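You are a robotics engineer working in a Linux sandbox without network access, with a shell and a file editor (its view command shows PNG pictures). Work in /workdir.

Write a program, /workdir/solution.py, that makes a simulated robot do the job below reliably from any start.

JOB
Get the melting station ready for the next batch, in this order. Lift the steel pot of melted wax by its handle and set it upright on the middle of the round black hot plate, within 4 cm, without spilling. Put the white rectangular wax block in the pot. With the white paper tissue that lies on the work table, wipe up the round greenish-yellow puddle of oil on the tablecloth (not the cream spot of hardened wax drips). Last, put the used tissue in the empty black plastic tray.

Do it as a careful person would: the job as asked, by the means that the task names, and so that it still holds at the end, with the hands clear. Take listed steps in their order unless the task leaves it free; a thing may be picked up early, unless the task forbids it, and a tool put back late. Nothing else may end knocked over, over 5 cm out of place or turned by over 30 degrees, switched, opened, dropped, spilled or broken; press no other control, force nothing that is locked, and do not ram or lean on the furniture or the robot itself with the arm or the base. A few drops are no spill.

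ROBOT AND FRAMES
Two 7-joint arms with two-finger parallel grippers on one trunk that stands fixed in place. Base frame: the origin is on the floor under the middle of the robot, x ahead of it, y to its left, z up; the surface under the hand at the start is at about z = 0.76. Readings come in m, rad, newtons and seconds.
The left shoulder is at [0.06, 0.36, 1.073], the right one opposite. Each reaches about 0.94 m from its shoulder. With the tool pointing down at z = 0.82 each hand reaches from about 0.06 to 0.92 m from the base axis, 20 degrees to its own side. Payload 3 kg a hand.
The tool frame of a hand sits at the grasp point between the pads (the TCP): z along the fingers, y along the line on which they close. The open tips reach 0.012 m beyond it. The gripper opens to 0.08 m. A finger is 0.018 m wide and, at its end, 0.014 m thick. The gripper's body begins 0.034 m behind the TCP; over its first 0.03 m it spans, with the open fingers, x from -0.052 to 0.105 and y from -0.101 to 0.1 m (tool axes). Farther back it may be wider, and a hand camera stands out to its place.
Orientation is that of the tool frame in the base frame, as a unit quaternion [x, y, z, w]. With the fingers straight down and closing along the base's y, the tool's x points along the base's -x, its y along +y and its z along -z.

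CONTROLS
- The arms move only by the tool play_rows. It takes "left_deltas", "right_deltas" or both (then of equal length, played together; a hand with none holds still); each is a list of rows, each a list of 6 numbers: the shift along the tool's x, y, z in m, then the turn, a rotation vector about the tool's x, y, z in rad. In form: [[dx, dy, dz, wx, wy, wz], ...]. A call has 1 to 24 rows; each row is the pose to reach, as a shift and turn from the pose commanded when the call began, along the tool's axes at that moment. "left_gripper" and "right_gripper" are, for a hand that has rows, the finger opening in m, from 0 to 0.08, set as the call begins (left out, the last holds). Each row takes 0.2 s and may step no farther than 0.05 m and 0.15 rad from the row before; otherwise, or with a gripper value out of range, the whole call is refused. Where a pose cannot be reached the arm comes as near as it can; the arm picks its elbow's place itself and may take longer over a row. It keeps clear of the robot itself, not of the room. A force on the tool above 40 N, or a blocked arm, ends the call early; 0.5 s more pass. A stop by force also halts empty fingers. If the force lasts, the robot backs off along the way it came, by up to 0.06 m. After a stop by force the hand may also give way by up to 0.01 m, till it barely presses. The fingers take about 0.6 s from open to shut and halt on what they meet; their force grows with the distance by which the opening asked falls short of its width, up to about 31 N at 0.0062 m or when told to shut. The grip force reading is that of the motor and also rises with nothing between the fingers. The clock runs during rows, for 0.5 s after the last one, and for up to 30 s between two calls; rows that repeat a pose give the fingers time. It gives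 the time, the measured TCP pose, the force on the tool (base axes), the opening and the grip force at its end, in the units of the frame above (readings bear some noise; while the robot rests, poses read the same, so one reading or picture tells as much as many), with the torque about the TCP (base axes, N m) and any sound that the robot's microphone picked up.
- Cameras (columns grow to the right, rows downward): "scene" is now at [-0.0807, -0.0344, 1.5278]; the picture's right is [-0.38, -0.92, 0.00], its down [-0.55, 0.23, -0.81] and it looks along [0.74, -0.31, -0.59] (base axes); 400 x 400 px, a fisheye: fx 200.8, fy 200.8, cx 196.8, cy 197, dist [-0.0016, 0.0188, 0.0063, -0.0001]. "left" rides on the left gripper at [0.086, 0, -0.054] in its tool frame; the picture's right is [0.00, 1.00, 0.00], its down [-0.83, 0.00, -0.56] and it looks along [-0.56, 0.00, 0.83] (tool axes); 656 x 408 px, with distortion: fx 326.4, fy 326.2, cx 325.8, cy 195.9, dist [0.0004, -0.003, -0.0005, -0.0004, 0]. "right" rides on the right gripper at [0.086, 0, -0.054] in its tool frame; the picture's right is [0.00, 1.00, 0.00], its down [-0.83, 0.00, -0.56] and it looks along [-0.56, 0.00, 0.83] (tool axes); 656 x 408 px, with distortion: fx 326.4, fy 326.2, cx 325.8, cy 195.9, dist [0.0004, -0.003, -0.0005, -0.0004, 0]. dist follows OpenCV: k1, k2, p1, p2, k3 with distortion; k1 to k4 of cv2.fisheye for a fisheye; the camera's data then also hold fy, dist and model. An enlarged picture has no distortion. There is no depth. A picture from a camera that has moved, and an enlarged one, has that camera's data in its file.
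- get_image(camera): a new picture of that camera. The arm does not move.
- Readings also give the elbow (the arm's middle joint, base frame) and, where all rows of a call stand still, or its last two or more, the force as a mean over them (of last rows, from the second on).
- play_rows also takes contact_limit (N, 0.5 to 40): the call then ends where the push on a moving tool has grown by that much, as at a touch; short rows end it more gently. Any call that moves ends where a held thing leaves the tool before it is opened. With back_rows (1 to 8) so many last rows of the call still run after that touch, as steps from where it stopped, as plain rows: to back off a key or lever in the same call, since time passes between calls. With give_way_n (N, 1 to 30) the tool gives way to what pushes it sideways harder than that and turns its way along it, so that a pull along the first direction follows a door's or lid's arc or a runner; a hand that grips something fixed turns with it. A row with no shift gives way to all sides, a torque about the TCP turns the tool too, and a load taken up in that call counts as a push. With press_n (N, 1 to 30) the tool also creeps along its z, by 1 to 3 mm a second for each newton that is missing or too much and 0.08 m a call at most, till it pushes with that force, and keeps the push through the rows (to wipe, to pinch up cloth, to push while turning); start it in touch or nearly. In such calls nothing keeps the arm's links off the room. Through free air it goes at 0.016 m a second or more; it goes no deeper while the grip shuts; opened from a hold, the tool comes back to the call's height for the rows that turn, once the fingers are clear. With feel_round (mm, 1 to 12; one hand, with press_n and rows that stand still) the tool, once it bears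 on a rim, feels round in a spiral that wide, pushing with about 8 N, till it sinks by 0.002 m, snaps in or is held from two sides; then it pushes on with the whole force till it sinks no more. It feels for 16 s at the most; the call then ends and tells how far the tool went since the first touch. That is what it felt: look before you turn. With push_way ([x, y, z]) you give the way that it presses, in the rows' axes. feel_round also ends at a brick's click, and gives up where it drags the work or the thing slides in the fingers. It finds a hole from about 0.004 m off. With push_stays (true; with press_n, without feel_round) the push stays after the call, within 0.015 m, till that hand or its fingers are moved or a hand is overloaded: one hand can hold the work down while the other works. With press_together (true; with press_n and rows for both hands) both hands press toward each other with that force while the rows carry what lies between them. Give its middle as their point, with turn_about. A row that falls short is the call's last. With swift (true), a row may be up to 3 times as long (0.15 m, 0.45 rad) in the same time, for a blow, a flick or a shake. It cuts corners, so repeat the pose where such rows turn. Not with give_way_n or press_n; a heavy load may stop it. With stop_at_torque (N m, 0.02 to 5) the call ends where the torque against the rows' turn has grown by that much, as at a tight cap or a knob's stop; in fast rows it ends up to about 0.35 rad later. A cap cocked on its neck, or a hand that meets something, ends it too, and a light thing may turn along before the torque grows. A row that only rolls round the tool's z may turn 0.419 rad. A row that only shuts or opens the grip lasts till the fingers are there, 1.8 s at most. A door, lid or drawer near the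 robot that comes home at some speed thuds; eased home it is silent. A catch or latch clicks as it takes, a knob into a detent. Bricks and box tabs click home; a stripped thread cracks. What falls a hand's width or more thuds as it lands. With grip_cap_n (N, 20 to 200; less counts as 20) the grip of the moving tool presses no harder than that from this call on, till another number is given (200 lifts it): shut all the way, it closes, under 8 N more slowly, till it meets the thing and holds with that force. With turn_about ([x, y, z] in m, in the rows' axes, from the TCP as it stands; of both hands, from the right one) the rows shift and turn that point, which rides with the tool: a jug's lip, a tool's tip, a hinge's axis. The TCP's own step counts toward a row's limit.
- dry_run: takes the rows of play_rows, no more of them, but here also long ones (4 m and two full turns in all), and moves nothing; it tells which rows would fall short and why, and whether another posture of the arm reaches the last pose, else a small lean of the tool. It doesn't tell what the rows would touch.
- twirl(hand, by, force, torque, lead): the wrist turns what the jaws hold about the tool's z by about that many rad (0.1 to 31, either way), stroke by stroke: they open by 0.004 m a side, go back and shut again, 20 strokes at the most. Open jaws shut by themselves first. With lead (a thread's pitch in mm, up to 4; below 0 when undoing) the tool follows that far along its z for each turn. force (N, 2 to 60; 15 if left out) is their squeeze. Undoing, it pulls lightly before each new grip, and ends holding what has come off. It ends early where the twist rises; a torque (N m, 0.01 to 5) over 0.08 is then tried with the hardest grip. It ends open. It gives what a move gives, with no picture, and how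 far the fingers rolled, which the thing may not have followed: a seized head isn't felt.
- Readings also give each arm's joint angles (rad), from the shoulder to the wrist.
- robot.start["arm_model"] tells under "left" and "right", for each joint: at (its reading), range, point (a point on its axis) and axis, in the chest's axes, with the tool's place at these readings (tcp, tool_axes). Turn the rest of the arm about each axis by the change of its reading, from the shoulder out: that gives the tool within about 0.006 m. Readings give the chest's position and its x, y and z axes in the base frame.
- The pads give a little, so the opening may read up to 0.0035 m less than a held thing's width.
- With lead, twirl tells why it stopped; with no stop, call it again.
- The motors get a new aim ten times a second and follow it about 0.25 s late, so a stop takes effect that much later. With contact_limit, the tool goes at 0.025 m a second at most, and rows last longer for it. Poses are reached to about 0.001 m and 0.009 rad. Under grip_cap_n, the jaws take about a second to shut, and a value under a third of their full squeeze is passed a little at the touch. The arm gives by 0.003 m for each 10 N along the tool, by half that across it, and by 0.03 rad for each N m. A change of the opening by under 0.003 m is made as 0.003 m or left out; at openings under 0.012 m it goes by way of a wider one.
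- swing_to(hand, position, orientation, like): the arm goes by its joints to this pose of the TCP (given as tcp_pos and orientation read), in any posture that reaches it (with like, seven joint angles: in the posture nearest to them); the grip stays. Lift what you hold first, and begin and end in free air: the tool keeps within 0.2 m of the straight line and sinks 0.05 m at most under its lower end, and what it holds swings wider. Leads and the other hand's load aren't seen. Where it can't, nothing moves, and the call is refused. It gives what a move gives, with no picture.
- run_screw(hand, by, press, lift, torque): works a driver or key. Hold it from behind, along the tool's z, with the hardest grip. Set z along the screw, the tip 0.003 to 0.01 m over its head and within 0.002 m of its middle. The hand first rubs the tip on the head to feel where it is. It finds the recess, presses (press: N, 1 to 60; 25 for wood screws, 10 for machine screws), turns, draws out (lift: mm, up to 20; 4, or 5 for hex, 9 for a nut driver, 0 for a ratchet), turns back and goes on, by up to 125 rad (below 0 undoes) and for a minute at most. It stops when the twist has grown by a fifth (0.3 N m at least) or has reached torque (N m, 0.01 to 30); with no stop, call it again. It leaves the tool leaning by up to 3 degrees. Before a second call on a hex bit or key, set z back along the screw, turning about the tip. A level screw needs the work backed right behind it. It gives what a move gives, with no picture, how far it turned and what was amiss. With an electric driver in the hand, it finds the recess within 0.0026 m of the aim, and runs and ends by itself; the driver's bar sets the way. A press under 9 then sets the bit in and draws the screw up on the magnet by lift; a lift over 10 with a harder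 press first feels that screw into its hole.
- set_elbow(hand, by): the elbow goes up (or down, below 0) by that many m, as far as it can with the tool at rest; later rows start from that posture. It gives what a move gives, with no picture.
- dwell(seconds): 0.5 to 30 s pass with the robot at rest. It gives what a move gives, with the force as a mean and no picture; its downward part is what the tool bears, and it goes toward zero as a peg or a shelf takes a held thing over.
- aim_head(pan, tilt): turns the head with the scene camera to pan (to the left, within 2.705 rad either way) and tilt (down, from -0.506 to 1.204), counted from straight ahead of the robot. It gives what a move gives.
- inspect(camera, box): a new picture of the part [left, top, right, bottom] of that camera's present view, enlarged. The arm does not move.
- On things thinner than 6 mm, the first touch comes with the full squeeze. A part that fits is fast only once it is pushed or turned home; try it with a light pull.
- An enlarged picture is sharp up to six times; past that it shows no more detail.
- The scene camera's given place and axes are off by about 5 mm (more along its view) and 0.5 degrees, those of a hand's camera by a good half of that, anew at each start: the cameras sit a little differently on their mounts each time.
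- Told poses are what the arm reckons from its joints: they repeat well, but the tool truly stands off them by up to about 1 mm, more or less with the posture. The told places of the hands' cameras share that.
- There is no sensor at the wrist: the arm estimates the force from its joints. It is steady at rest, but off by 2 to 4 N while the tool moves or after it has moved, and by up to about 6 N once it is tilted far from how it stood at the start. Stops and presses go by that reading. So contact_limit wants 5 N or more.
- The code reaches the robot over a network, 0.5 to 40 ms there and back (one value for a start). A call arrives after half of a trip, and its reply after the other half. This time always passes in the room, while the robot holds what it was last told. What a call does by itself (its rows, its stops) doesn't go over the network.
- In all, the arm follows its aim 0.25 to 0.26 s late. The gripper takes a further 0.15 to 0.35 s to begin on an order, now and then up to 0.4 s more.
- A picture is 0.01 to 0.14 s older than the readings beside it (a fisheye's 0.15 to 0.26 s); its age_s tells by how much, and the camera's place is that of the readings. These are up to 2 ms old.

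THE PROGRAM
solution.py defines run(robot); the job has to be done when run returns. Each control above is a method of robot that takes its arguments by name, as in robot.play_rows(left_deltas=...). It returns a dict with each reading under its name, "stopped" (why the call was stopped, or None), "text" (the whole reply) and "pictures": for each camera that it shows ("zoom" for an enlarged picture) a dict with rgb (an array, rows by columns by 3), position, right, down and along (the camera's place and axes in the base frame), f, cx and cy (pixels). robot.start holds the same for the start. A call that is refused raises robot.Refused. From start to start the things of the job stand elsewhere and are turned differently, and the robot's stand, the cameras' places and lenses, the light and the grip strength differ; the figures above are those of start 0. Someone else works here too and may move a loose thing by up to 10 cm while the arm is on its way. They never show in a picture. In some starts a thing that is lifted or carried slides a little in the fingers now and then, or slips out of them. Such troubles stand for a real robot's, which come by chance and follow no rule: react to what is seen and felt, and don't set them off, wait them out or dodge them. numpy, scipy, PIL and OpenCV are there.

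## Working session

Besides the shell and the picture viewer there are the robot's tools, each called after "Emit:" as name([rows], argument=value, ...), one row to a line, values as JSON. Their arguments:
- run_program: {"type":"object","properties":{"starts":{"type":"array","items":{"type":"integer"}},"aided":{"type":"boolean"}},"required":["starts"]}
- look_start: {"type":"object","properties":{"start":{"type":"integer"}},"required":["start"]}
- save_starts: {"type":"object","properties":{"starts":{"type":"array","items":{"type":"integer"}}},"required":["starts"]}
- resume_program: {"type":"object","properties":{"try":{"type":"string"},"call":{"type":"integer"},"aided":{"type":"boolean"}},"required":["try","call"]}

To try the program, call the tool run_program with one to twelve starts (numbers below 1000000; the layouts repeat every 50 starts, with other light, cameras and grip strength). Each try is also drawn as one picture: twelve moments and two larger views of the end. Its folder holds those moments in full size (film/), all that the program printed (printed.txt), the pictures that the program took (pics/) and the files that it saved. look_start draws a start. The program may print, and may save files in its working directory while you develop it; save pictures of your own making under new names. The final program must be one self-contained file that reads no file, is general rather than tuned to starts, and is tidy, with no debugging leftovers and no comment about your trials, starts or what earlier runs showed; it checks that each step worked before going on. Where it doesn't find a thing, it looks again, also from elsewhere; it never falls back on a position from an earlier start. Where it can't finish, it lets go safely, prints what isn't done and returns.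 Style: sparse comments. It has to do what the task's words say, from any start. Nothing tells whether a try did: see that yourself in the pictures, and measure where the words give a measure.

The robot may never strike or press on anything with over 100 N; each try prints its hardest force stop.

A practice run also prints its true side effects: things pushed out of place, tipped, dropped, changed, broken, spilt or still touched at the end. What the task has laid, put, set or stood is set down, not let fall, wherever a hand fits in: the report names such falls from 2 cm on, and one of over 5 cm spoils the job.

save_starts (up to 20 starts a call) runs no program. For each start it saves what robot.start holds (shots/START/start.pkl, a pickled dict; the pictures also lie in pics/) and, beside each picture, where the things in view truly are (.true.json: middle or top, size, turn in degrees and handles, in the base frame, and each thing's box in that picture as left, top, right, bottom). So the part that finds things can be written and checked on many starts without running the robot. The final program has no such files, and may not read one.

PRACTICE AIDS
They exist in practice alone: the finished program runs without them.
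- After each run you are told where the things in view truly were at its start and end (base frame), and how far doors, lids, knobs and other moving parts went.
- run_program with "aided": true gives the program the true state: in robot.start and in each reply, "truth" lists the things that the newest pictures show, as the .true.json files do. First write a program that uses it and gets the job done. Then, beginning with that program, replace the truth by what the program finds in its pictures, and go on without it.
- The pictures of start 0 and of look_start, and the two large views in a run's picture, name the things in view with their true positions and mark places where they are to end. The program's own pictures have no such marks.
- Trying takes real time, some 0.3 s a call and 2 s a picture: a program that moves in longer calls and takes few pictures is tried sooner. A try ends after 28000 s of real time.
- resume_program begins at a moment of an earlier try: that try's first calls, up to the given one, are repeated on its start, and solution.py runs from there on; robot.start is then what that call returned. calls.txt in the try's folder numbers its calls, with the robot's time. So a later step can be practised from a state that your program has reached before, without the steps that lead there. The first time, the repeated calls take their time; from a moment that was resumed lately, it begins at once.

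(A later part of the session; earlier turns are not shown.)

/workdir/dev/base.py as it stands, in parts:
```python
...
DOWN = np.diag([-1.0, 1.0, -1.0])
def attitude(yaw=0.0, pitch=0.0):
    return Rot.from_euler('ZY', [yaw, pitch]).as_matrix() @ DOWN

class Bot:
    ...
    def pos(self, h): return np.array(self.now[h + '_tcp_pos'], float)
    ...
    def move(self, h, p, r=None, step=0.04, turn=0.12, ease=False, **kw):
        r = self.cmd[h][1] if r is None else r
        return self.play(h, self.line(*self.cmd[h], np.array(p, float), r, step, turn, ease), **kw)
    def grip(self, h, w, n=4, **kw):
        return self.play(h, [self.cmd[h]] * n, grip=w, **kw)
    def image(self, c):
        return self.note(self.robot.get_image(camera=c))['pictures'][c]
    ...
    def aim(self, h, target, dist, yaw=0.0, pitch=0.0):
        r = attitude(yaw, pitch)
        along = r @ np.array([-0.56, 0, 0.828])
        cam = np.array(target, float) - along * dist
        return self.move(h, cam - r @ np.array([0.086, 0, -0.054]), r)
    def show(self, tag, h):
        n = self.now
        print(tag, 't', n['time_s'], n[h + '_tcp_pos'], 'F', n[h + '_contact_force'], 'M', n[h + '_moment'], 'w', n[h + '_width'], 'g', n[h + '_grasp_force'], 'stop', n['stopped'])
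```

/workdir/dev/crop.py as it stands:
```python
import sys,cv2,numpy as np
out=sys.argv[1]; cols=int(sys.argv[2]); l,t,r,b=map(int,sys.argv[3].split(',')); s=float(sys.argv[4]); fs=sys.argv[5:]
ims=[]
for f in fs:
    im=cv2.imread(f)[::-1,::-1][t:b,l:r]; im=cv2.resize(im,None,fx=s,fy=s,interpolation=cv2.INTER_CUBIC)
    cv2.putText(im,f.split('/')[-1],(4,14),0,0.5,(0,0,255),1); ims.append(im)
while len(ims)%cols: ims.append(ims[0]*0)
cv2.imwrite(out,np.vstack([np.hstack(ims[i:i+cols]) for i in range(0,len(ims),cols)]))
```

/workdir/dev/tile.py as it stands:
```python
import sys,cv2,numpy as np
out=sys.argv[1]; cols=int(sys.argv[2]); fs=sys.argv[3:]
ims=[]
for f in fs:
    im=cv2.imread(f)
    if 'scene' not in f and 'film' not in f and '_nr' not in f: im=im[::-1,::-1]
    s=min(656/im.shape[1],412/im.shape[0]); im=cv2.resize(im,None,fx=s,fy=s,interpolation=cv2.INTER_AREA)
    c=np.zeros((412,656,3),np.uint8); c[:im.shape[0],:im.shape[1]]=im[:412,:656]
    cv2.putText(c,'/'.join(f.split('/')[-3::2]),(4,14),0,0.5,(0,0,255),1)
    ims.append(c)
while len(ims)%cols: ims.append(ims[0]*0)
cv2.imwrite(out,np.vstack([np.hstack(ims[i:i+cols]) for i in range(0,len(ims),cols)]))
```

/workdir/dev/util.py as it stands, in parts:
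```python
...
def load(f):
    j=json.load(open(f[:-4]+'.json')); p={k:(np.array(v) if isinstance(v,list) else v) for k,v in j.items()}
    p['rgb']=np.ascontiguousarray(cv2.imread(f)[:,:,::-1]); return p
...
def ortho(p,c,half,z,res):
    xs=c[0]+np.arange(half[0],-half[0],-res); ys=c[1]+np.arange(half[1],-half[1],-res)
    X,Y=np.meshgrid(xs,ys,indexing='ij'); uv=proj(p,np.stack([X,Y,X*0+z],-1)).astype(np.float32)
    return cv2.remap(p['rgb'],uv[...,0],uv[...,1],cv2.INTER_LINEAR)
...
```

View /workdir/dev/t1.png

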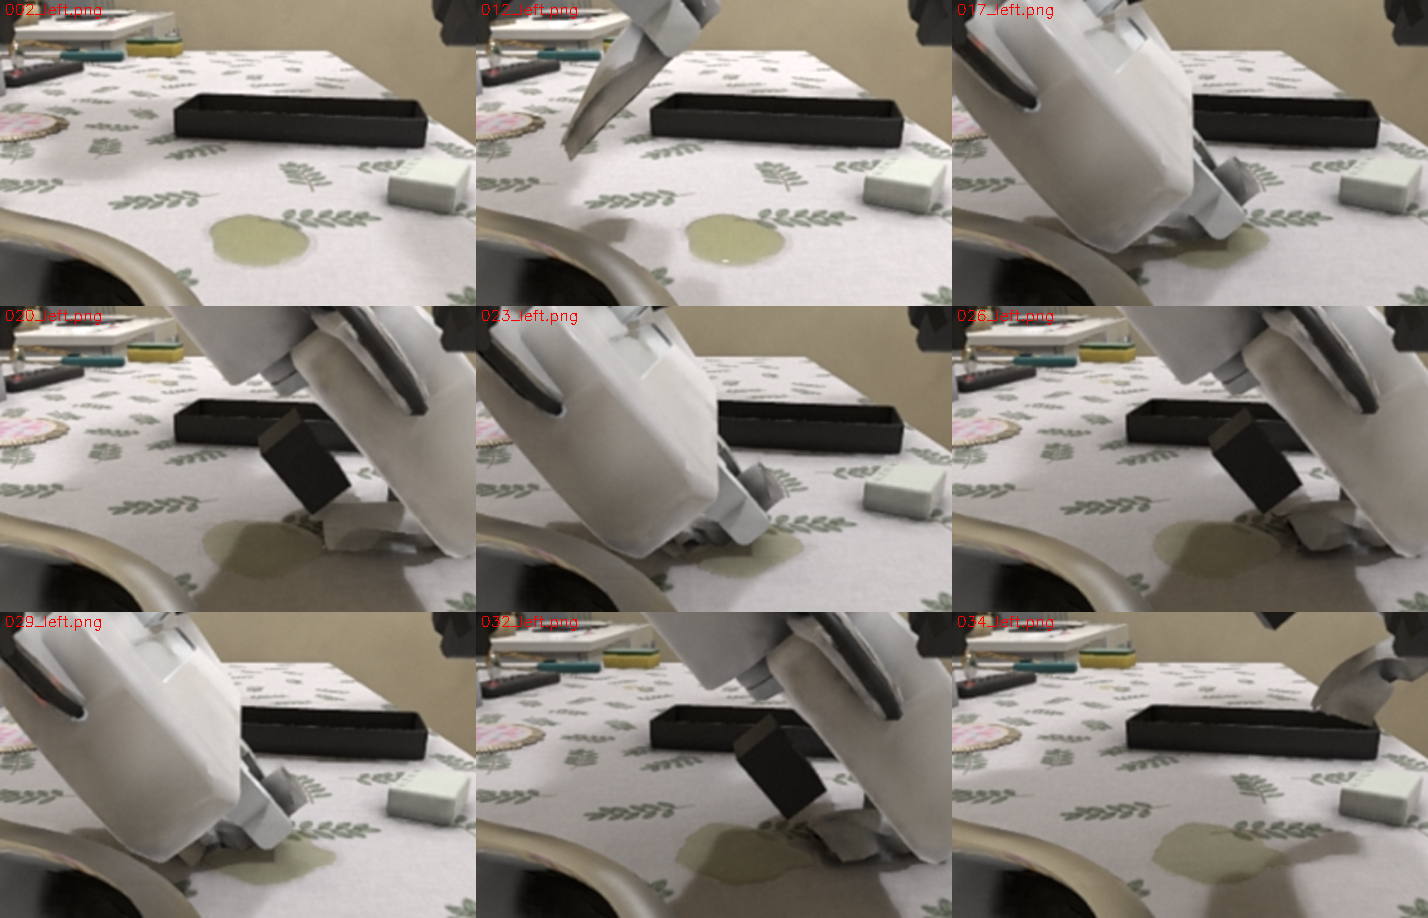

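```bash
cd /workdir; cat > dev/vol.py <<'E'
import sys,glob; sys.path.insert(0,'dev')
from util import *
def vol(f,c):
    im=ortho(load(f),c,(0.09,0.09),0.76,0.001).astype(float)
    im=cv2.GaussianBlur(im,(0,0),1.0)+1
    ok=im.min(2)>25
    y=np.log(im[...,1]/im[...,2]); g=np.log(im[...,1]/im[...,0])
    y-=np.median(y[ok]); g-=np.median(g[ok])
    m=ok&(y>0.1)&(g<0.5*y)
    m=cv2.morphologyEx(m.astype(np.uint8),cv2.MORPH_OPEN,np.ones((5,5),np.uint8))
    n,l,s,ce=cv2.connectedComponentsWithStats(m)
    if n<2: return None
    k=1+np.argmin(np.hypot(*(ce[1:]-90).T)-np.sqrt(s[1:,4]))
    mm=l==k
    return int(mm.sum()),np.round(np.percentile(y[mm],[25,50,90]),3),np.round(np.median(g[mm]),3),int(y[mm].sum())
if __name__=='__main__':
    c=(float(sys.argv[1]),float(sys.argv[2]))
    for f in sys.argv[3:]: print(f,vol(f,c))
E
python3 dev/vol.py 0.498 -0.099 runs/009*/pics/*_right.png runs/010*/pics/{002,018,023,029}_left.png runs/011*/pics/{002,012,034}_left.png runs/011*/pics/*right.png;  python3 dev/tile.py dev/t2.png 2 $(ls runs/010*/pics/*_right.png | tail -2) $(ls runs/011*/pics/*_right.png | tail -2)
```

```text
runs/009_start0/pics/083_right.png (2211, array([0.196, 0.224, 0.242]), np.float64(0.007), 465)
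runs/009_start0/pics/095_right.png (3286, array([0.137, 0.143, 0.15 ]), np.float64(0.01), 466)
runs/009_start0/pics/106_right.png (3112, array([0.132, 0.137, 0.143]), np.float64(0.004), 424)
runs/009_start0/pics/118_right.png (2989, array([0.13 , 0.134, 0.141]), np.float64(-0.001), 398)
runs/010_start0/pics/002_left.png (2038, array([0.178, 0.218, 0.239]), np.float64(0.007), 412)
runs/010_start0/pics/018_left.png (2396, array([0.143, 0.165, 0.226]), np.float64(-0.005), 413)
runs/010_start0/pics/023_left.png (1774, array([0.143, 0.154, 0.203]), np.float64(0.009), 281)
runs/010_start0/pics/029_left.png (1322, array([0.134, 0.144, 0.157]), np.float64(0.01), 189)
runs/011_start0/pics/002_left.png (2023, array([0.194, 0.231, 0.254]), np.float64(0.003), 435)
runs/011_start0/pics/012_left.png (2037, array([0.194, 0.233, 0.256]), np.float64(0.003), 440)
runs/011_start0/pics/034_left.png (4695, array([0.124, 0.144, 0.171]), np.float64(-0.006), 671)
runs/011_start0/pics/000_right.png (2081, array([0.174, 0.203, 0.224]), np.float64(0.009), 399)
runs/011_start0/pics/009_right.png None
runs/011_start0/pics/013_right.png (2121, array([0.172, 0.199, 0.217]), np.float64(0.01), 399)
runs/011_start0/pics/035_right.png (112, array([0.117, 0.122, 0.128]), np.float64(-0.066), 13)
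```

View /workdir/dev/t2.png

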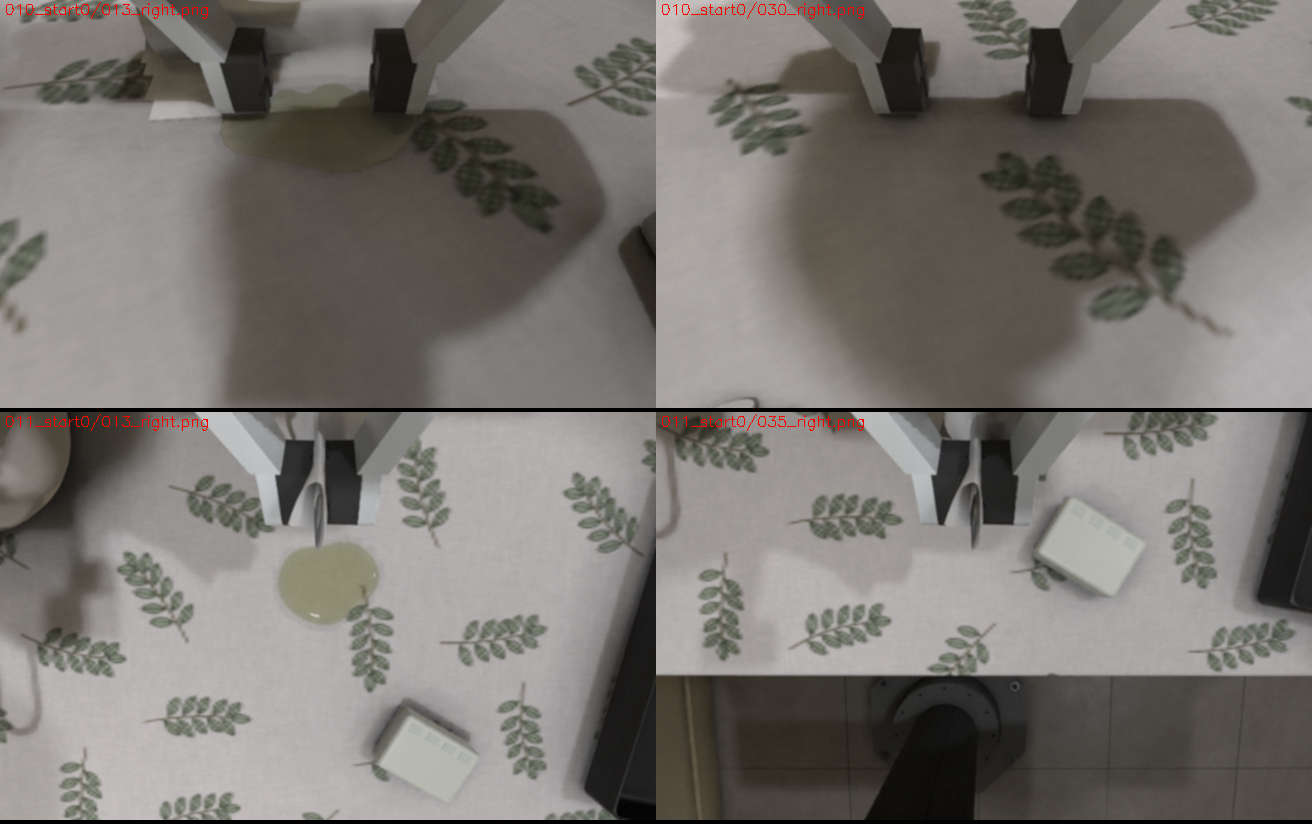

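```bash
cd /workdir; cat > dev/e3.py <<'E'
def tr(b, n, cam='scene'):
    b.image(cam)
    t = b.truth.get(n)
    print('   ', n, {k: v for k, v in t.items() if k not in ('name', 'box', 'size', 'own_corners')})
    return t
def run(robot):
    b = Bot(robot)
    p = np.array([0.498, -0.099, 0.772])
    b.aim('left', [0.51, -0.099, 0.775], 0.30, -1.57, -0.25); b.image('left')
    c = np.array([0.681, -0.115, 0.772]); R = attitude(np.radians(63.4 - 90))
    x = R[:, 0]; y = R[:, 1]
    b.move('right', c + [0, 0, 0.12], R, grip=0.03)
    b.move('right', c + [0, 0, 0.012], R)
    b.move('right', c + [0, 0, -0.008], R, step=0.002, contact_limit=5); b.show('touch', 'right')
    z0 = b.pos('right')[2]; c[2] = z0 - 0.002
    b.move('right', c, R); b.show('press', 'right')
    b.grip('right', 0.0); b.show('grip', 'right'); tr(b, 'paper tissue', 'right')
    b.move('right', c + [0, 0, 0.06], R, step=0.02); tr(b, 'paper tissue', 'right')
    b.move('right', p - x * 0.05 + [0, 0, 0.05], R); tr(b, 'paper tissue', 'left')
    p[2] = z0 - 0.001
    for k in range(3):
        b.move('right', p - x * 0.05 + [0, 0, 0.01], R)
        b.move('right', p - x * 0.05, R, step=0.004); b.show('down', 'right')
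        b.move('right', p + x * 0.05, R, step=0.006); b.show('drag', 'right'); tr(b, 'paper tissue', 'right')
        b.move('right', p + x * 0.05 + [0, 0, 0.04], R)
        b.move('right', p - x * 0.1 + [0, 0, 0.08], R); tr(b, 'paper tissue', 'left')
E
cat dev/base.py dev/e3.py > solution.py
```

```text
(no output)
```

Emit:
run_program(starts=[0], aided=true)

```text
start 0: the program ran to its end; ended at 41 s after 33 calls; force stops 0; side effects: tissue is still touched; picture: runs/012_start0/film.png
truly, at the start (base frame, m): melting pot middle [0.53, 0.09, 0.792], turned -90.0 degrees; hot plate top [0.83, 0.21, 0.832], turned -90.0 degrees; wax block middle [0.399, -0.159, 0.769], turned -121.0 degrees; paper tissue middle [0.681, -0.114, 0.767], its own corners [[0.685, -0.064, 0.766], [0.681, -0.064, 0.766], [0.681, -0.064, 0.767], [0.685, -0.065, 0.767]], 29% lying open; black plastic tray middle [0.458, -0.322, 0.772], turned -11.0 degrees; power strip switch middle [0.619, 0.362, 0.79], turned to 12.0 degrees (shut -12.0, open 12.0); plastic beaker middle [0.768, 0.045, 0.816], turned -132.0 degrees; hot plate plug middle [0.7, 0.363, 0.79], turned -90.0 degrees; empty tealight tin middle [0.775, 0.406, 0.868], turned -93.0 degrees; empty tealight tin middle [0.801, 0.395, 0.872], turned -80.0 degrees; empty tealight tin middle [0.763, 0.402, 0.847], turned -74.0 degrees; heat dial middle [0.786, 0.149, 0.782], turned to 0.0 degrees (shut 0.0, open 180.0); hot plate cord middle [0.638, 0.307, 0.749]; power strip middle [0.663, 0.363, 0.774], turned -90.0 degrees; hot plate middle [0.83, 0.21, 0.796], turned -90.0 degrees; empty tealight tin middle [0.753, 0.422, 0.84], turned -91.0 degrees
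truly, at the end (base frame, m): melting pot middle [0.53, 0.09, 0.792], turned -90.0 degrees; wax block middle [0.399, -0.159, 0.769], turned -121.0 degrees; paper tissue middle [0.602, -0.148, 0.833], its own corners [[0.636, -0.121, 0.815], [0.626, -0.142, 0.813], [0.601, -0.143, 0.837], [0.596, -0.122, 0.837]], 16% lying open; black plastic tray middle [0.458, -0.322, 0.772], turned -11.0 degrees; wicked tealight tin middle [0.767, -0.181, 0.77], turned 4.0 degrees; wicked tealight tin middle [0.775, -0.068, 0.77], turned 126.0 degrees; wicked tealight tin middle [0.794, -0.103, 0.77], turned -57.0 degrees; wicked tealight tin middle [0.798, -0.143, 0.771], turned -157.0 degrees; wicked tealight tin middle [0.806, -0.181, 0.77], turned 17.0 degrees; fringed coaster middle [0.718, -0.334, 0.762], turned -90.0 degrees; wicked tealight tin middle [0.814, -0.068, 0.77], turned 172.0 degrees; wicked tealight tin middle [0.835, -0.13, 0.771], turned -70.0 degrees; white tealight middle [0.843, -0.168, 0.767], turned -63.0 degrees; wood slice coaster middle [0.764, 0.049, 0.765], turned -50.0 degrees; wicked tealight tin middle [0.845, -0.092, 0.77], turned -22.0 degrees; wick holder stick middle [0.847, -0.206, 0.773], turned -164.0 degrees
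truly, parts that move: power strip switch turns from -12 (shut) to 12 (open) degrees: 12 at the start, 12 to 12 on the way, 12 at the end; heat dial turns from 0 (shut) to 180 (open) degrees: 0 at the start, 0 to 0 on the way, 0 at the end
0.2, -0.14] w 0.0302 g 0.3 stop None
grip t 12.6 [0.6812, -0.1148, 0.774] F [1.8, -0.8, 2.8] M [-0.13, 0.38, 0.19] w 0.002 g 30.9 stop None
    paper tissue {'centre': [0.68, -0.115, 0.763], 'corners': [[0.714, -0.094, 0.765], [0.689, -0.069, 0.764], [0.646, -0.148, 0.766], [0.68, -0.152, 0.774]], 'top_z': 0.777, 'lies_open': 0.22}
    paper tissue {'centre': [0.683, -0.117, 0.809], 'corners': [[0.714, -0.084, 0.805], [0.674, -0.079, 0.805], [0.652, -0.147, 0.789], [0.668, -0.151, 0.82]], 'top_z': 0.829, 'lies_open': 0.21}
    paper tissue {'centre': [0.545, -0.123, 0.799], 'corners': [[0.576, -0.091, 0.794], [0.535, -0.086, 0.794], [0.514, -0.153, 0.779], [0.529, -0.157, 0.81]], 'top_z': 0.819, 'lies_open': 0.2}
down t 17.4 [0.5428, -0.1208, 0.7742] F [-0.2, 1.2, 2.1] M [-0.32, 0.08, 0.22] w 0.002 g 30.7 stop None
drag t 21.3 [0.4536, -0.0761, 0.7735] F [4.3, -0.5, 2.0] M [-0.16, 0.31, 0.0] w 0.002 g 31.3 stop None
    paper tissue {'centre': [0.469, -0.084, 0.764], 'corners': [[0.514, -0.058, 0.76], [0.458, -0.043, 0.76], [0.437, -0.082, 0.762], [0.473, -0.125, 0.76]], 'top_z': 0.776, 'lies_open': 0.26}
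    paper tissue {'centre': [0.6, -0.146, 0.832], 'corners': [[0.637, -0.11, 0.83], [0.589, -0.11, 0.834], [0.572, -0.143, 0.841], [0.607, -0.175, 0.806]], 'top_z': 0.849, 'lies_open': 0.18}
down t 26.0 [0.5426, -0.121, 0.7734] F [-0.4, 0.6, 0.7] M [-0.1, 0.39, 0.17] w 0.002 g 31.5 stop None
drag t 29.9 [0.4538, -0.0765, 0.7735] F [4.2, -2.2, 3.7] M [-0.02, 0.21, 0.03] w 0.002 g 31.0 stop None
    paper tissue {'centre': [0.47, -0.084, 0.763], 'corners': [[0.514, -0.056, 0.76], [0.467, -0.051, 0.762], [0.438, -0.071, 0.764], [0.477, -0.124, 0.767]], 'top_z': 0.773, 'lies_open': 0.23}
    paper tissue {'centre': [0.601, -0.149, 0.832], 'corners': [[0.61, -0.179, 0.811], [0.636, -0.117, 0.818], [0.579, -0.129, 0.84], [0.588, -0.175, 0.824]], 'top_z': 0.848, 'lies_open': 0.17}
down t 34.5 [0.5427, -0.121, 0.7735] F [0.0, 2.0, 1.7] M [-0.31, 0.03, 0.08] w 0.002 g 30.5 stop None
drag t 38.5 [0.4528, -0.0764, 0.7736] F [2.8, 1.5, 1.4] M [-0.17, 0.25, 0.14] w 0.002 g 30.7 stop None
    paper tissue {'centre': [0.47, -0.084, 0.763], 'corners': [[0.516, -0.066, 0.76], [0.451, -0.059, 0.76], [0.44, -0.077, 0.762], [0.487, -0.118, 0.766]], 'top_z': 0.773, 'lies_open': 0.21}
    paper tissue {'centre': [0.601, -0.148, 0.833], 'corners': [[0.616, -0.173, 0.809], [0.634, -0.121, 0.813], [0.572, -0.137, 0.843], [0.592, -0.172, 0.82]], 'top_z': 0.848, 'lies_open': 0.16}
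```

```bash
cd /workdir; R=$(ls -d runs/* | tail -1); head -4 $R/printed.txt; python3 dev/crop.py dev/t1.png 4 170,0,490,280 1.3 $(ls $R/pics/*_right.png | tail -5 | head -4) $(ls $R/pics/*_left.png | tail -4); python3 dev/vol.py 0.498 -0.099 $R/pics/*left.png
```

```text
touch t 9.1 [0.681, -0.1144, 0.7743] F [0.5, 1.2, 2.3] M [-0.12, 0.23, 0.1] w 0.0302 g 0.2 stop stopped in row 8 (right hand): the force on the tool changed by as much as was asked; the commanded pose now lies on the row's line, as far along as the tool got
press t 9.8 [0.681, -0.1147, 0.7741] F [1.2, 2.4, 4.7] M [-0.18, 0.2, -0.14] w 0.0302 g 0.3 stop None
grip t 12.6 [0.6812, -0.1148, 0.774] F [1.8, -0.8, 2.8] M [-0.13, 0.38, 0.19] w 0.002 g 30.9 stop None
    paper tissue {'centre': [0.68, -0.115, 0.763], 'corners': [[0.714, -0.094, 0.765], [0.689, -0.069, 0.764], [0.646, -0.148, 0.766], [0.68, -0.152, 0.774]], 'top_z': 0.777, 'lies_open': 0.22}
runs/012_start0/pics/000_left.png None
runs/012_start0/pics/002_left.png (2032, array([0.177, 0.214, 0.237]), np.float64(0.009), 406)
runs/012_start0/pics/014_left.png (2329, array([0.203, 0.277, 0.319]), np.float64(-0.028), 585)
runs/012_start0/pics/022_left.png (2031, array([0.108, 0.113, 0.123]), np.float64(0.013), 236)
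runs/012_start0/pics/030_left.png (583, array([0.103, 0.105, 0.149]), np.float64(0.006), 67)
runs/012_start0/pics/038_left.png (337, array([0.115, 0.128, 0.181]), np.float64(-0.005), 45)
```

View /workdir/dev/t1.png

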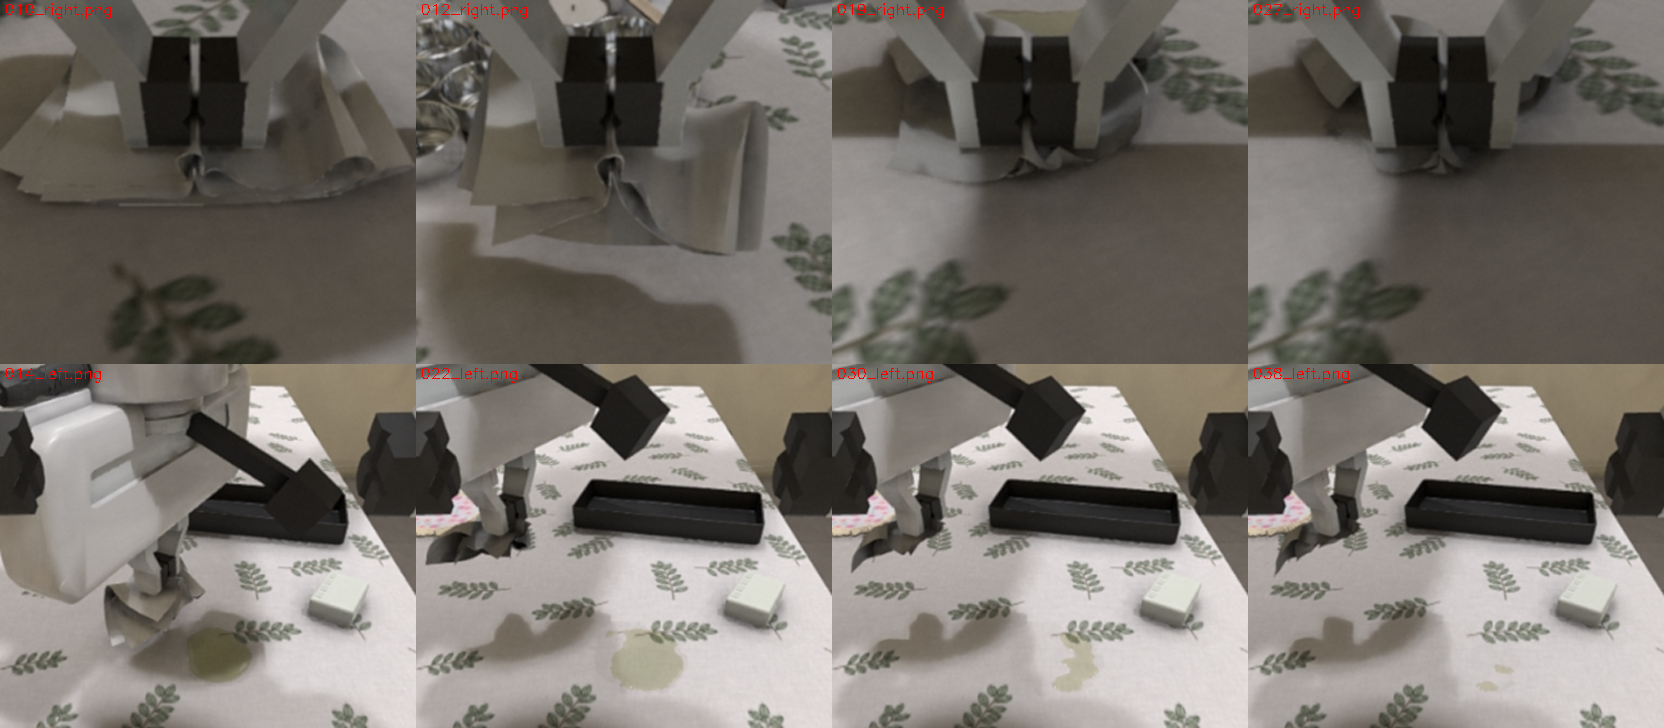

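```bash
cd /workdir; cat > dev/e4.py <<'E'
import json
def att(turn, lean):
    return Rot.from_euler('ZY', [turn, lean]).as_matrix() @ DOWN
def run(robot):
    b = Bot(robot); T = b.truth; log = []
    def shot(h, tag):
        b.image(h); log.append(tag)
        if np.linalg.norm(b.pos(h) - b.cmd[h][0]) > 0.005: print('short', tag, b.pos(h), b.cmd[h][0], b.now['text'][-300:])
    def over(h, xy, z, turn=np.pi, lean=0.595):
        r = att(turn, lean)
        b.move(h, np.array([xy[0], xy[1], z]) - r @ np.array([0.086, 0, -0.054]), r, step=0.048, turn=0.145)
    b.move('right', [0.42, -0.42, 1.12], att(1.6, 0), step=0.048, turn=0.145)
    b.move('right', [0.42, -0.45, 1.12], att(3.1, 0.3), step=0.048, turn=0.145)
    b.move('left', [0.52, 0.2, 1.12], att(-1.6, 0), step=0.048, turn=0.145)
    over('left', (0.55, 0.05), 1.22); shot('left', 'ov1')
    over('left', (0.78, 0.2), 1.2); shot('left', 'ov2')
    hp = np.array(T['hot plate_top']['top'])
    over('left', hp, 1.09); shot('left', 'plate')
    t = T['melting pot']; yaw = np.radians(t['yaw'] + 90); u = np.array([np.cos(yaw), np.sin(yaw), 0])
    bowl = np.array(t['centre']) + 0.05 * u
    over('left', bowl - 0.04 * u, 1.08, yaw + np.pi); shot('left', 'pot')
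    t = T['melting pot']; yaw = np.radians(t['yaw'] + 90); u = np.array([np.cos(yaw), np.sin(yaw), 0])
    bowl = np.array(t['centre']) + 0.05 * u
    g = bowl - 0.105 * u; g[2] = 0.8175
    b.move('left', g + [0, 0, 0.07], att(yaw + np.pi, 0.62)); shot('left', 'potnear')
    b.move('left', g + [0, 0, 0.17], att(yaw + np.pi, 0.62))
    if 'wax block' in T:
        c = np.array(T['wax block']['centre'])
        over('left', c, 1.06); shot('left', 'block')
    b.move('left', [0.45, 0.33, 1.12], att(np.pi, 0.3), step=0.048)
    over('right', (0.55, -0.25), 1.22); shot('right', 'ov3')
    c = np.array(T['paper tissue']['centre'])
    over('right', c, 1.02); shot('right', 'tissue')
    c = np.array(T['paper tissue']['centre']); c[2] = 0.774 + 0.07
    b.move('right', c, att(np.radians(153.4), 0), grip=0.04); shot('right', 'tisnear')
    b.move('right', c + [0, 0, 0.12])
    c = np.array(T['black plastic tray']['centre'])
    over('right', c, 1.05); shot('right', 'tray')
    print(log)
E
cat dev/base.py dev/e4.py > solution.py
```

```text
(no output)
```

Emit:
run_program(starts=[52,58,64,75], aided=true)

```text
start 52: the program ran to its end; ended at 35 s after 26 calls; force stops 0; side effects: none; picture: runs/013_start52/film.png
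truly, at the start (base frame, m): melting pot middle [0.499, 0.173, 0.792], turned -99.0 degrees; hot plate top [0.83, 0.26, 0.832], turned -90.0 degrees; wax block middle [0.607, -0.028, 0.769], turned -134.0 degrees; paper tissue middle [0.681, -0.064, 0.767], its own corners [[0.685, -0.014, 0.766], [0.681, -0.014, 0.766], [0.681, -0.014, 0.767], [0.685, -0.015, 0.767]], 29% lying open; black plastic tray middle [0.47, -0.224, 0.772], turned 158.0 degrees; power strip switch middle [0.619, 0.412, 0.79], turned to 12.0 degrees (shut -12.0, open 12.0); hot plate cord middle [0.638, 0.357, 0.749]; fringed coaster middle [0.718, -0.284, 0.762], turned -90.0 degrees; hot plate plug middle [0.7, 0.413, 0.79], turned -90.0 degrees; power strip middle [0.663, 0.413, 0.774], turned -90.0 degrees; wicked tealight tin middle [0.767, -0.131, 0.77], turned 4.0 degrees; empty tealight tin middle [0.75, 0.496, 0.855], turned -90.0 degrees; glass votive candle middle [0.839, -0.28, 0.786], turned -84.0 degrees; wicked tealight tin middle [0.806, -0.131, 0.77], turned 17.0 degrees; glass votive candle middle [0.831, -0.332, 0.786], turned -48.0 degrees; heat dial middle [0.786, 0.199, 0.782], turned to 0.0 degrees (shut 0.0, open 180.0)
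truly, at the end (base frame, m): melting pot middle [0.499, 0.173, 0.792], turned -99.0 degrees; hot plate top [0.83, 0.26, 0.832], turned -90.0 degrees; wax block middle [0.607, -0.028, 0.769], turned -134.0 degrees; paper tissue middle [0.681, -0.064, 0.767], its own corners [[0.685, -0.014, 0.766], [0.681, -0.014, 0.766], [0.681, -0.014, 0.767], [0.685, -0.015, 0.767]], 29% lying open; black plastic tray middle [0.47, -0.224, 0.772], turned 158.0 degrees; fringed coaster middle [0.718, -0.284, 0.762], turned -90.0 degrees; wicked tealight tin middle [0.767, -0.131, 0.77], turned 4.0 degrees; power strip middle [0.663, 0.413, 0.774], turned -90.0 degrees; hot plate cord middle [0.638, 0.357, 0.749]; wicked tealight tin middle [0.806, -0.131, 0.77], turned 17.0 degrees; wicked tealight tin middle [0.798, -0.093, 0.771], turned -157.0 degrees; wicked tealight tin middle [0.794, -0.053, 0.77], turned -57.0 degrees; wicked tealight tin middle [0.775, -0.018, 0.77], turned 126.0 degrees
truly, parts that move: power strip switch turns from -12 (shut) to 12 (open) degrees: 12 at the start, 12 to 12 on the way, 12 at the end; heat dial turns from 0 (shut) to 180 (open) degrees: 0 at the start, 0 to 0 on the way, 0 at the end
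['ov1', 'ov2', 'plate', 'pot', 'potnear', 'block', 'ov3', 'tissue', 'tisnear', 'tray']

start 58: the program ran to its end; ended at 34 s after 26 calls; force stops 0; side effects: none; picture: runs/013_start58/film.png
truly, at the start (base frame, m): melting pot middle [0.48, 0.04, 0.792], turned -90.0 degrees; hot plate top [0.78, 0.16, 0.832], turned -90.0 degrees; wax block middle [0.296, 0.043, 0.769], turned 83.0 degrees; paper tissue middle [0.631, -0.163, 0.767], its own corners [[0.635, -0.114, 0.766], [0.631, -0.114, 0.766], [0.631, -0.114, 0.767], [0.635, -0.114, 0.767]], 29% lying open; black plastic tray middle [0.351, -0.354, 0.772], turned 6.0 degrees; empty tealight tin middle [0.751, 0.345, 0.872], turned -80.0 degrees; empty tealight tin middle [0.725, 0.356, 0.868], turned -93.0 degrees; empty tealight tin middle [0.713, 0.352, 0.847], turned -74.0 degrees; hot plate plug middle [0.65, 0.313, 0.79], turned -90.0 degrees; power strip switch middle [0.569, 0.313, 0.79], turned to 12.0 degrees (shut -12.0, open 12.0); empty tealight tin middle [0.703, 0.372, 0.84], turned -91.0 degrees; empty tealight tin middle [0.779, 0.365, 0.878], turned -76.0 degrees; hot plate middle [0.78, 0.16, 0.796], turned -90.0 degrees; power strip middle [0.613, 0.313, 0.774], turned -90.0 degrees; heat dial middle [0.736, 0.1, 0.782], turned to 0.0 degrees (shut 0.0, open 180.0); empty tealight tin middle [0.7, 0.396, 0.855], turned -90.0 degrees
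truly, at the end (base frame, m): melting pot middle [0.48, 0.04, 0.792], turned -90.0 degrees; hot plate top [0.78, 0.16, 0.832], turned -90.0 degrees; wax block middle [0.296, 0.043, 0.769], turned 83.0 degrees; paper tissue middle [0.631, -0.163, 0.767], its own corners [[0.635, -0.114, 0.766], [0.631, -0.114, 0.766], [0.631, -0.114, 0.767], [0.635, -0.114, 0.767]], 29% lying open; black plastic tray middle [0.351, -0.354, 0.772], turned 6.0 degrees; empty tealight tin middle [0.699, 0.428, 0.87], turned -107.0 degrees; hot plate plug middle [0.65, 0.313, 0.79], turned -90.0 degrees; power strip middle [0.613, 0.313, 0.774], turned -90.0 degrees; empty tealight tin middle [0.751, 0.345, 0.872], turned -80.0 degrees; hot plate cord middle [0.588, 0.257, 0.749]; empty tealight tin middle [0.779, 0.365, 0.878], turned -76.0 degrees; empty tealight tin middle [0.771, 0.417, 0.873], turned -89.0 degrees; small colander basket middle [0.756, 0.391, 0.84], turned -90.0 degrees; large colander basket middle [0.773, 0.381, 0.823], turned -90.0 degrees
truly, parts that move: power strip switch turns from -12 (shut) to 12 (open) degrees: 12 at the start, 12 to 12 on the way, 12 at the end; heat dial turns from 0 (shut) to 180 (open) degrees: 0 at the start, 0 to 0 on the way, 0 at the end
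short tray [ 0.3914 -0.3062  0.9592] [ 0.3100467  -0.354       0.95707623] taken
['ov1', 'ov2', 'plate', 'pot', 'potnear', 'block', 'ov3', 'tissue', 'tisnear', 'tray']

start 64: the program ran to its end; ended at 33 s after 26 calls; force stops 0; side effects: none; picture: runs/013_start64/film.png
truly, at the start (base frame, m): melting pot middle [0.516, 0.11, 0.792], turned -78.0 degrees; hot plate top [0.83, 0.21, 0.832], turned -90.0 degrees; wax block middle [0.568, -0.178, 0.769], turned -31.0 degrees; paper tissue middle [0.681, -0.113, 0.767], its own corners [[0.685, -0.064, 0.766], [0.681, -0.064, 0.766], [0.681, -0.064, 0.767], [0.685, -0.064, 0.767]], 29% lying open; black plastic tray middle [0.473, -0.392, 0.772], turned -78.0 degrees; plastic beaker middle [0.768, 0.045, 0.816], turned -132.0 degrees; fringed coaster middle [0.718, -0.334, 0.762], turned -90.0 degrees; heat dial middle [0.786, 0.15, 0.782], turned to 0.0 degrees (shut 0.0, open 180.0); hot plate middle [0.83, 0.21, 0.796], turned -90.0 degrees; empty tealight tin middle [0.801, 0.395, 0.872], turned -80.0 degrees; empty tealight tin middle [0.775, 0.406, 0.868], turned -93.0 degrees; hot plate plug middle [0.7, 0.363, 0.79], turned -90.0 degrees; empty tealight tin middle [0.763, 0.402, 0.847], turned -74.0 degrees; power strip switch middle [0.619, 0.363, 0.79], turned to 12.0 degrees (shut -12.0, open 12.0); wood slice coaster middle [0.764, 0.049, 0.765], turned -50.0 degrees; wicked tealight tin middle [0.767, -0.181, 0.77], turned 4.0 degrees
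truly, at the end (base frame, m): melting pot middle [0.516, 0.11, 0.792], turned -78.0 degrees; hot plate top [0.83, 0.21, 0.832], turned -90.0 degrees; wax block middle [0.568, -0.178, 0.769], turned -31.0 degrees; paper tissue middle [0.681, -0.113, 0.767], its own corners [[0.685, -0.064, 0.766], [0.681, -0.064, 0.766], [0.681, -0.064, 0.767], [0.685, -0.064, 0.767]], 29% lying open; black plastic tray middle [0.473, -0.392, 0.772], turned -78.0 degrees; fringed coaster middle [0.718, -0.334, 0.762], turned -90.0 degrees; power strip middle [0.663, 0.363, 0.774], turned -90.0 degrees; hot plate plug middle [0.7, 0.363, 0.79], turned -90.0 degrees; empty tealight tin middle [0.749, 0.478, 0.87], turned -107.0 degrees; hot plate cord middle [0.638, 0.307, 0.749]; empty tealight tin middle [0.801, 0.395, 0.872], turned -80.0 degrees; wicked tealight tin middle [0.767, -0.181, 0.77], turned 4.0 degrees; empty tealight tin middle [0.786, 0.452, 0.86], turned 172.0 degrees
truly, parts that move: heat dial turns from 0 (shut) to 180 (open) degrees: 0 at the start, 0 to 0 on the way, 0 at the end; power strip switch turns from -12 (shut) to 12 (open) degrees: 12 at the start, 12 to 12 on the way, 12 at the end
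['ov1', 'ov2', 'plate', 'pot', 'potnear', 'block', 'ov3', 'tissue', 'tisnear', 'tray']

start 75: the program ran to its end; ended at 37 s after 26 calls; force stops 0; side effects: none; picture: runs/013_start75/film.png
truly, at the start (base frame, m): melting pot middle [0.532, 0.186, 0.792], turned -84.0 degrees; hot plate top [0.88, 0.26, 0.832], turned -90.0 degrees; wax block middle [0.417, -0.128, 0.769], turned -177.0 degrees; paper tissue middle [0.731, -0.064, 0.767], its own corners [[0.735, -0.014, 0.766], [0.731, -0.014, 0.766], [0.731, -0.014, 0.767], [0.735, -0.015, 0.767]], 29% lying open; black plastic tray middle [0.526, -0.381, 0.772], turned -85.0 degrees; power strip switch middle [0.669, 0.412, 0.79], turned to 12.0 degrees (shut -12.0, open 12.0); hot plate cord middle [0.688, 0.357, 0.749]; plastic beaker middle [0.818, 0.095, 0.816], turned -132.0 degrees
truly, at the end (base frame, m): melting pot middle [0.532, 0.186, 0.792], turned -84.0 degrees; hot plate top [0.88, 0.26, 0.832], turned -90.0 degrees; wax block middle [0.417, -0.128, 0.769], turned -177.0 degrees; paper tissue middle [0.731, -0.064, 0.767], its own corners [[0.735, -0.014, 0.766], [0.731, -0.014, 0.766], [0.731, -0.014, 0.767], [0.735, -0.015, 0.767]], 29% lying open; black plastic tray middle [0.526, -0.381, 0.772], turned -85.0 degrees; fringed coaster middle [0.768, -0.284, 0.762], turned -90.0 degrees; hot plate cord middle [0.688, 0.357, 0.749]; power strip middle [0.713, 0.413, 0.774], turned -90.0 degrees; remote control middle [0.835, -0.59, 0.769], turned -15.0 degrees
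truly, parts that move: power strip switch turns from -12 (shut) to 12 (open) degrees: 12 at the start, 12 to 12 on the way, 12 at the end; heat dial turns from 0 (shut) to 180 (open) degrees: 0 at the start, 0 to 0 on the way, 0 at the end
['ov1', 'ov2', 'plate', 'pot', 'potnear', 'block', 'ov3', 'tissue', 'tisnear', 'tray']
```

```bash
cd /workdir; ls runs; ls runs/013*/pics
```

```text
003_start2
004_start0
005_start0
006_start0
007_start0
008_start0
009_start0
010_start0
011_start0
012_start0
013_start52
013_start58
013_start64
013_start75
runs/013_start52/pics:
000_left.json
000_left.png
000_right.json
000_right.png
000_scene.json
000_scene.png
007_left.json
007_left.png
009_left.json
009_left.png
011_left.json
011_left.png
013_left.json
013_left.png
016_left.json
016_left.png
019_left.json
019_left.png
023_right.json
023_right.png
025_right.json
025_right.png
028_right.json
028_right.png
031_right.json
031_right.png

runs/013_start58/pics:
000_left.json
000_left.png
000_right.json
000_right.png
000_scene.json
000_scene.png
007_left.json
007_left.png
009_left.json
009_left.png
011_left.json
011_left.png
014_left.json
014_left.png
016_left.json
016_left.png
019_left.json
019_left.png
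023_right.json
023_right.png
025_right.json
025_right.png
028_right.json
028_right.png
031_right.json
031_right.png

runs/013_start64/pics:
000_left.json
000_left.png
000_right.json
000_right.png
000_scene.json
000_scene.png
007_left.json
007_left.png
009_left.json
009_left.png
011_left.json
011_left.png
013_left.json
013_left.png
016_left.json
016_left.png
019_left.json
019_left.png
023_right.json
023_right.png
025_right.json
025_right.png
028_right.json
028_right.png
031_right.json
031_right.png

runs/013_start75/pics:
000_left.json
000_left.png
000_right.json
000_right.png
000_scene.json
000_scene.png
007_left.json
007_left.png
009_left.json
009_left.png
011_left.json
011_left.png
014_left.json
014_left.png
016_left.json
016_left.png
020_left.json
020_left.png
023_right.json
023_right.png
026_right.json
026_right.png
028_right.json
028_right.png
032_right.json
032_right.png
```

```bash
cd /workdir; cat > dev/sheet.py <<'E'
import sys,cv2,numpy as np
out=sys.argv[1]; cols=int(sys.argv[2]); s=float(sys.argv[3]); fs=sys.argv[4:]
ims=[]
for f in fs:
    im=cv2.resize(cv2.imread(f),(int(656*s),int(408*s)),interpolation=cv2.INTER_AREA)
    cv2.putText(im,f.split('/')[-3][4:]+' '+f.split('/')[-1][:-4],(4,14),0,0.45,(0,0,255),1); ims.append(im)
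while len(ims)%cols: ims.append(ims[0]*0)
cv2.imwrite(out,np.vstack([np.hstack(ims[i:i+cols]) for i in range(0,len(ims),cols)]))
E
python3 dev/sheet.py dev/t.png 4 0.7 $(ls runs/013_start52/pics/*.png | grep -v 000_) $(ls runs/013_start58/pics/*.png | grep -v 000_ | sed -n '1p;6p;7p;8p;10p') runs/013_start64/pics/023_right.png
```

```text
(no output)
```

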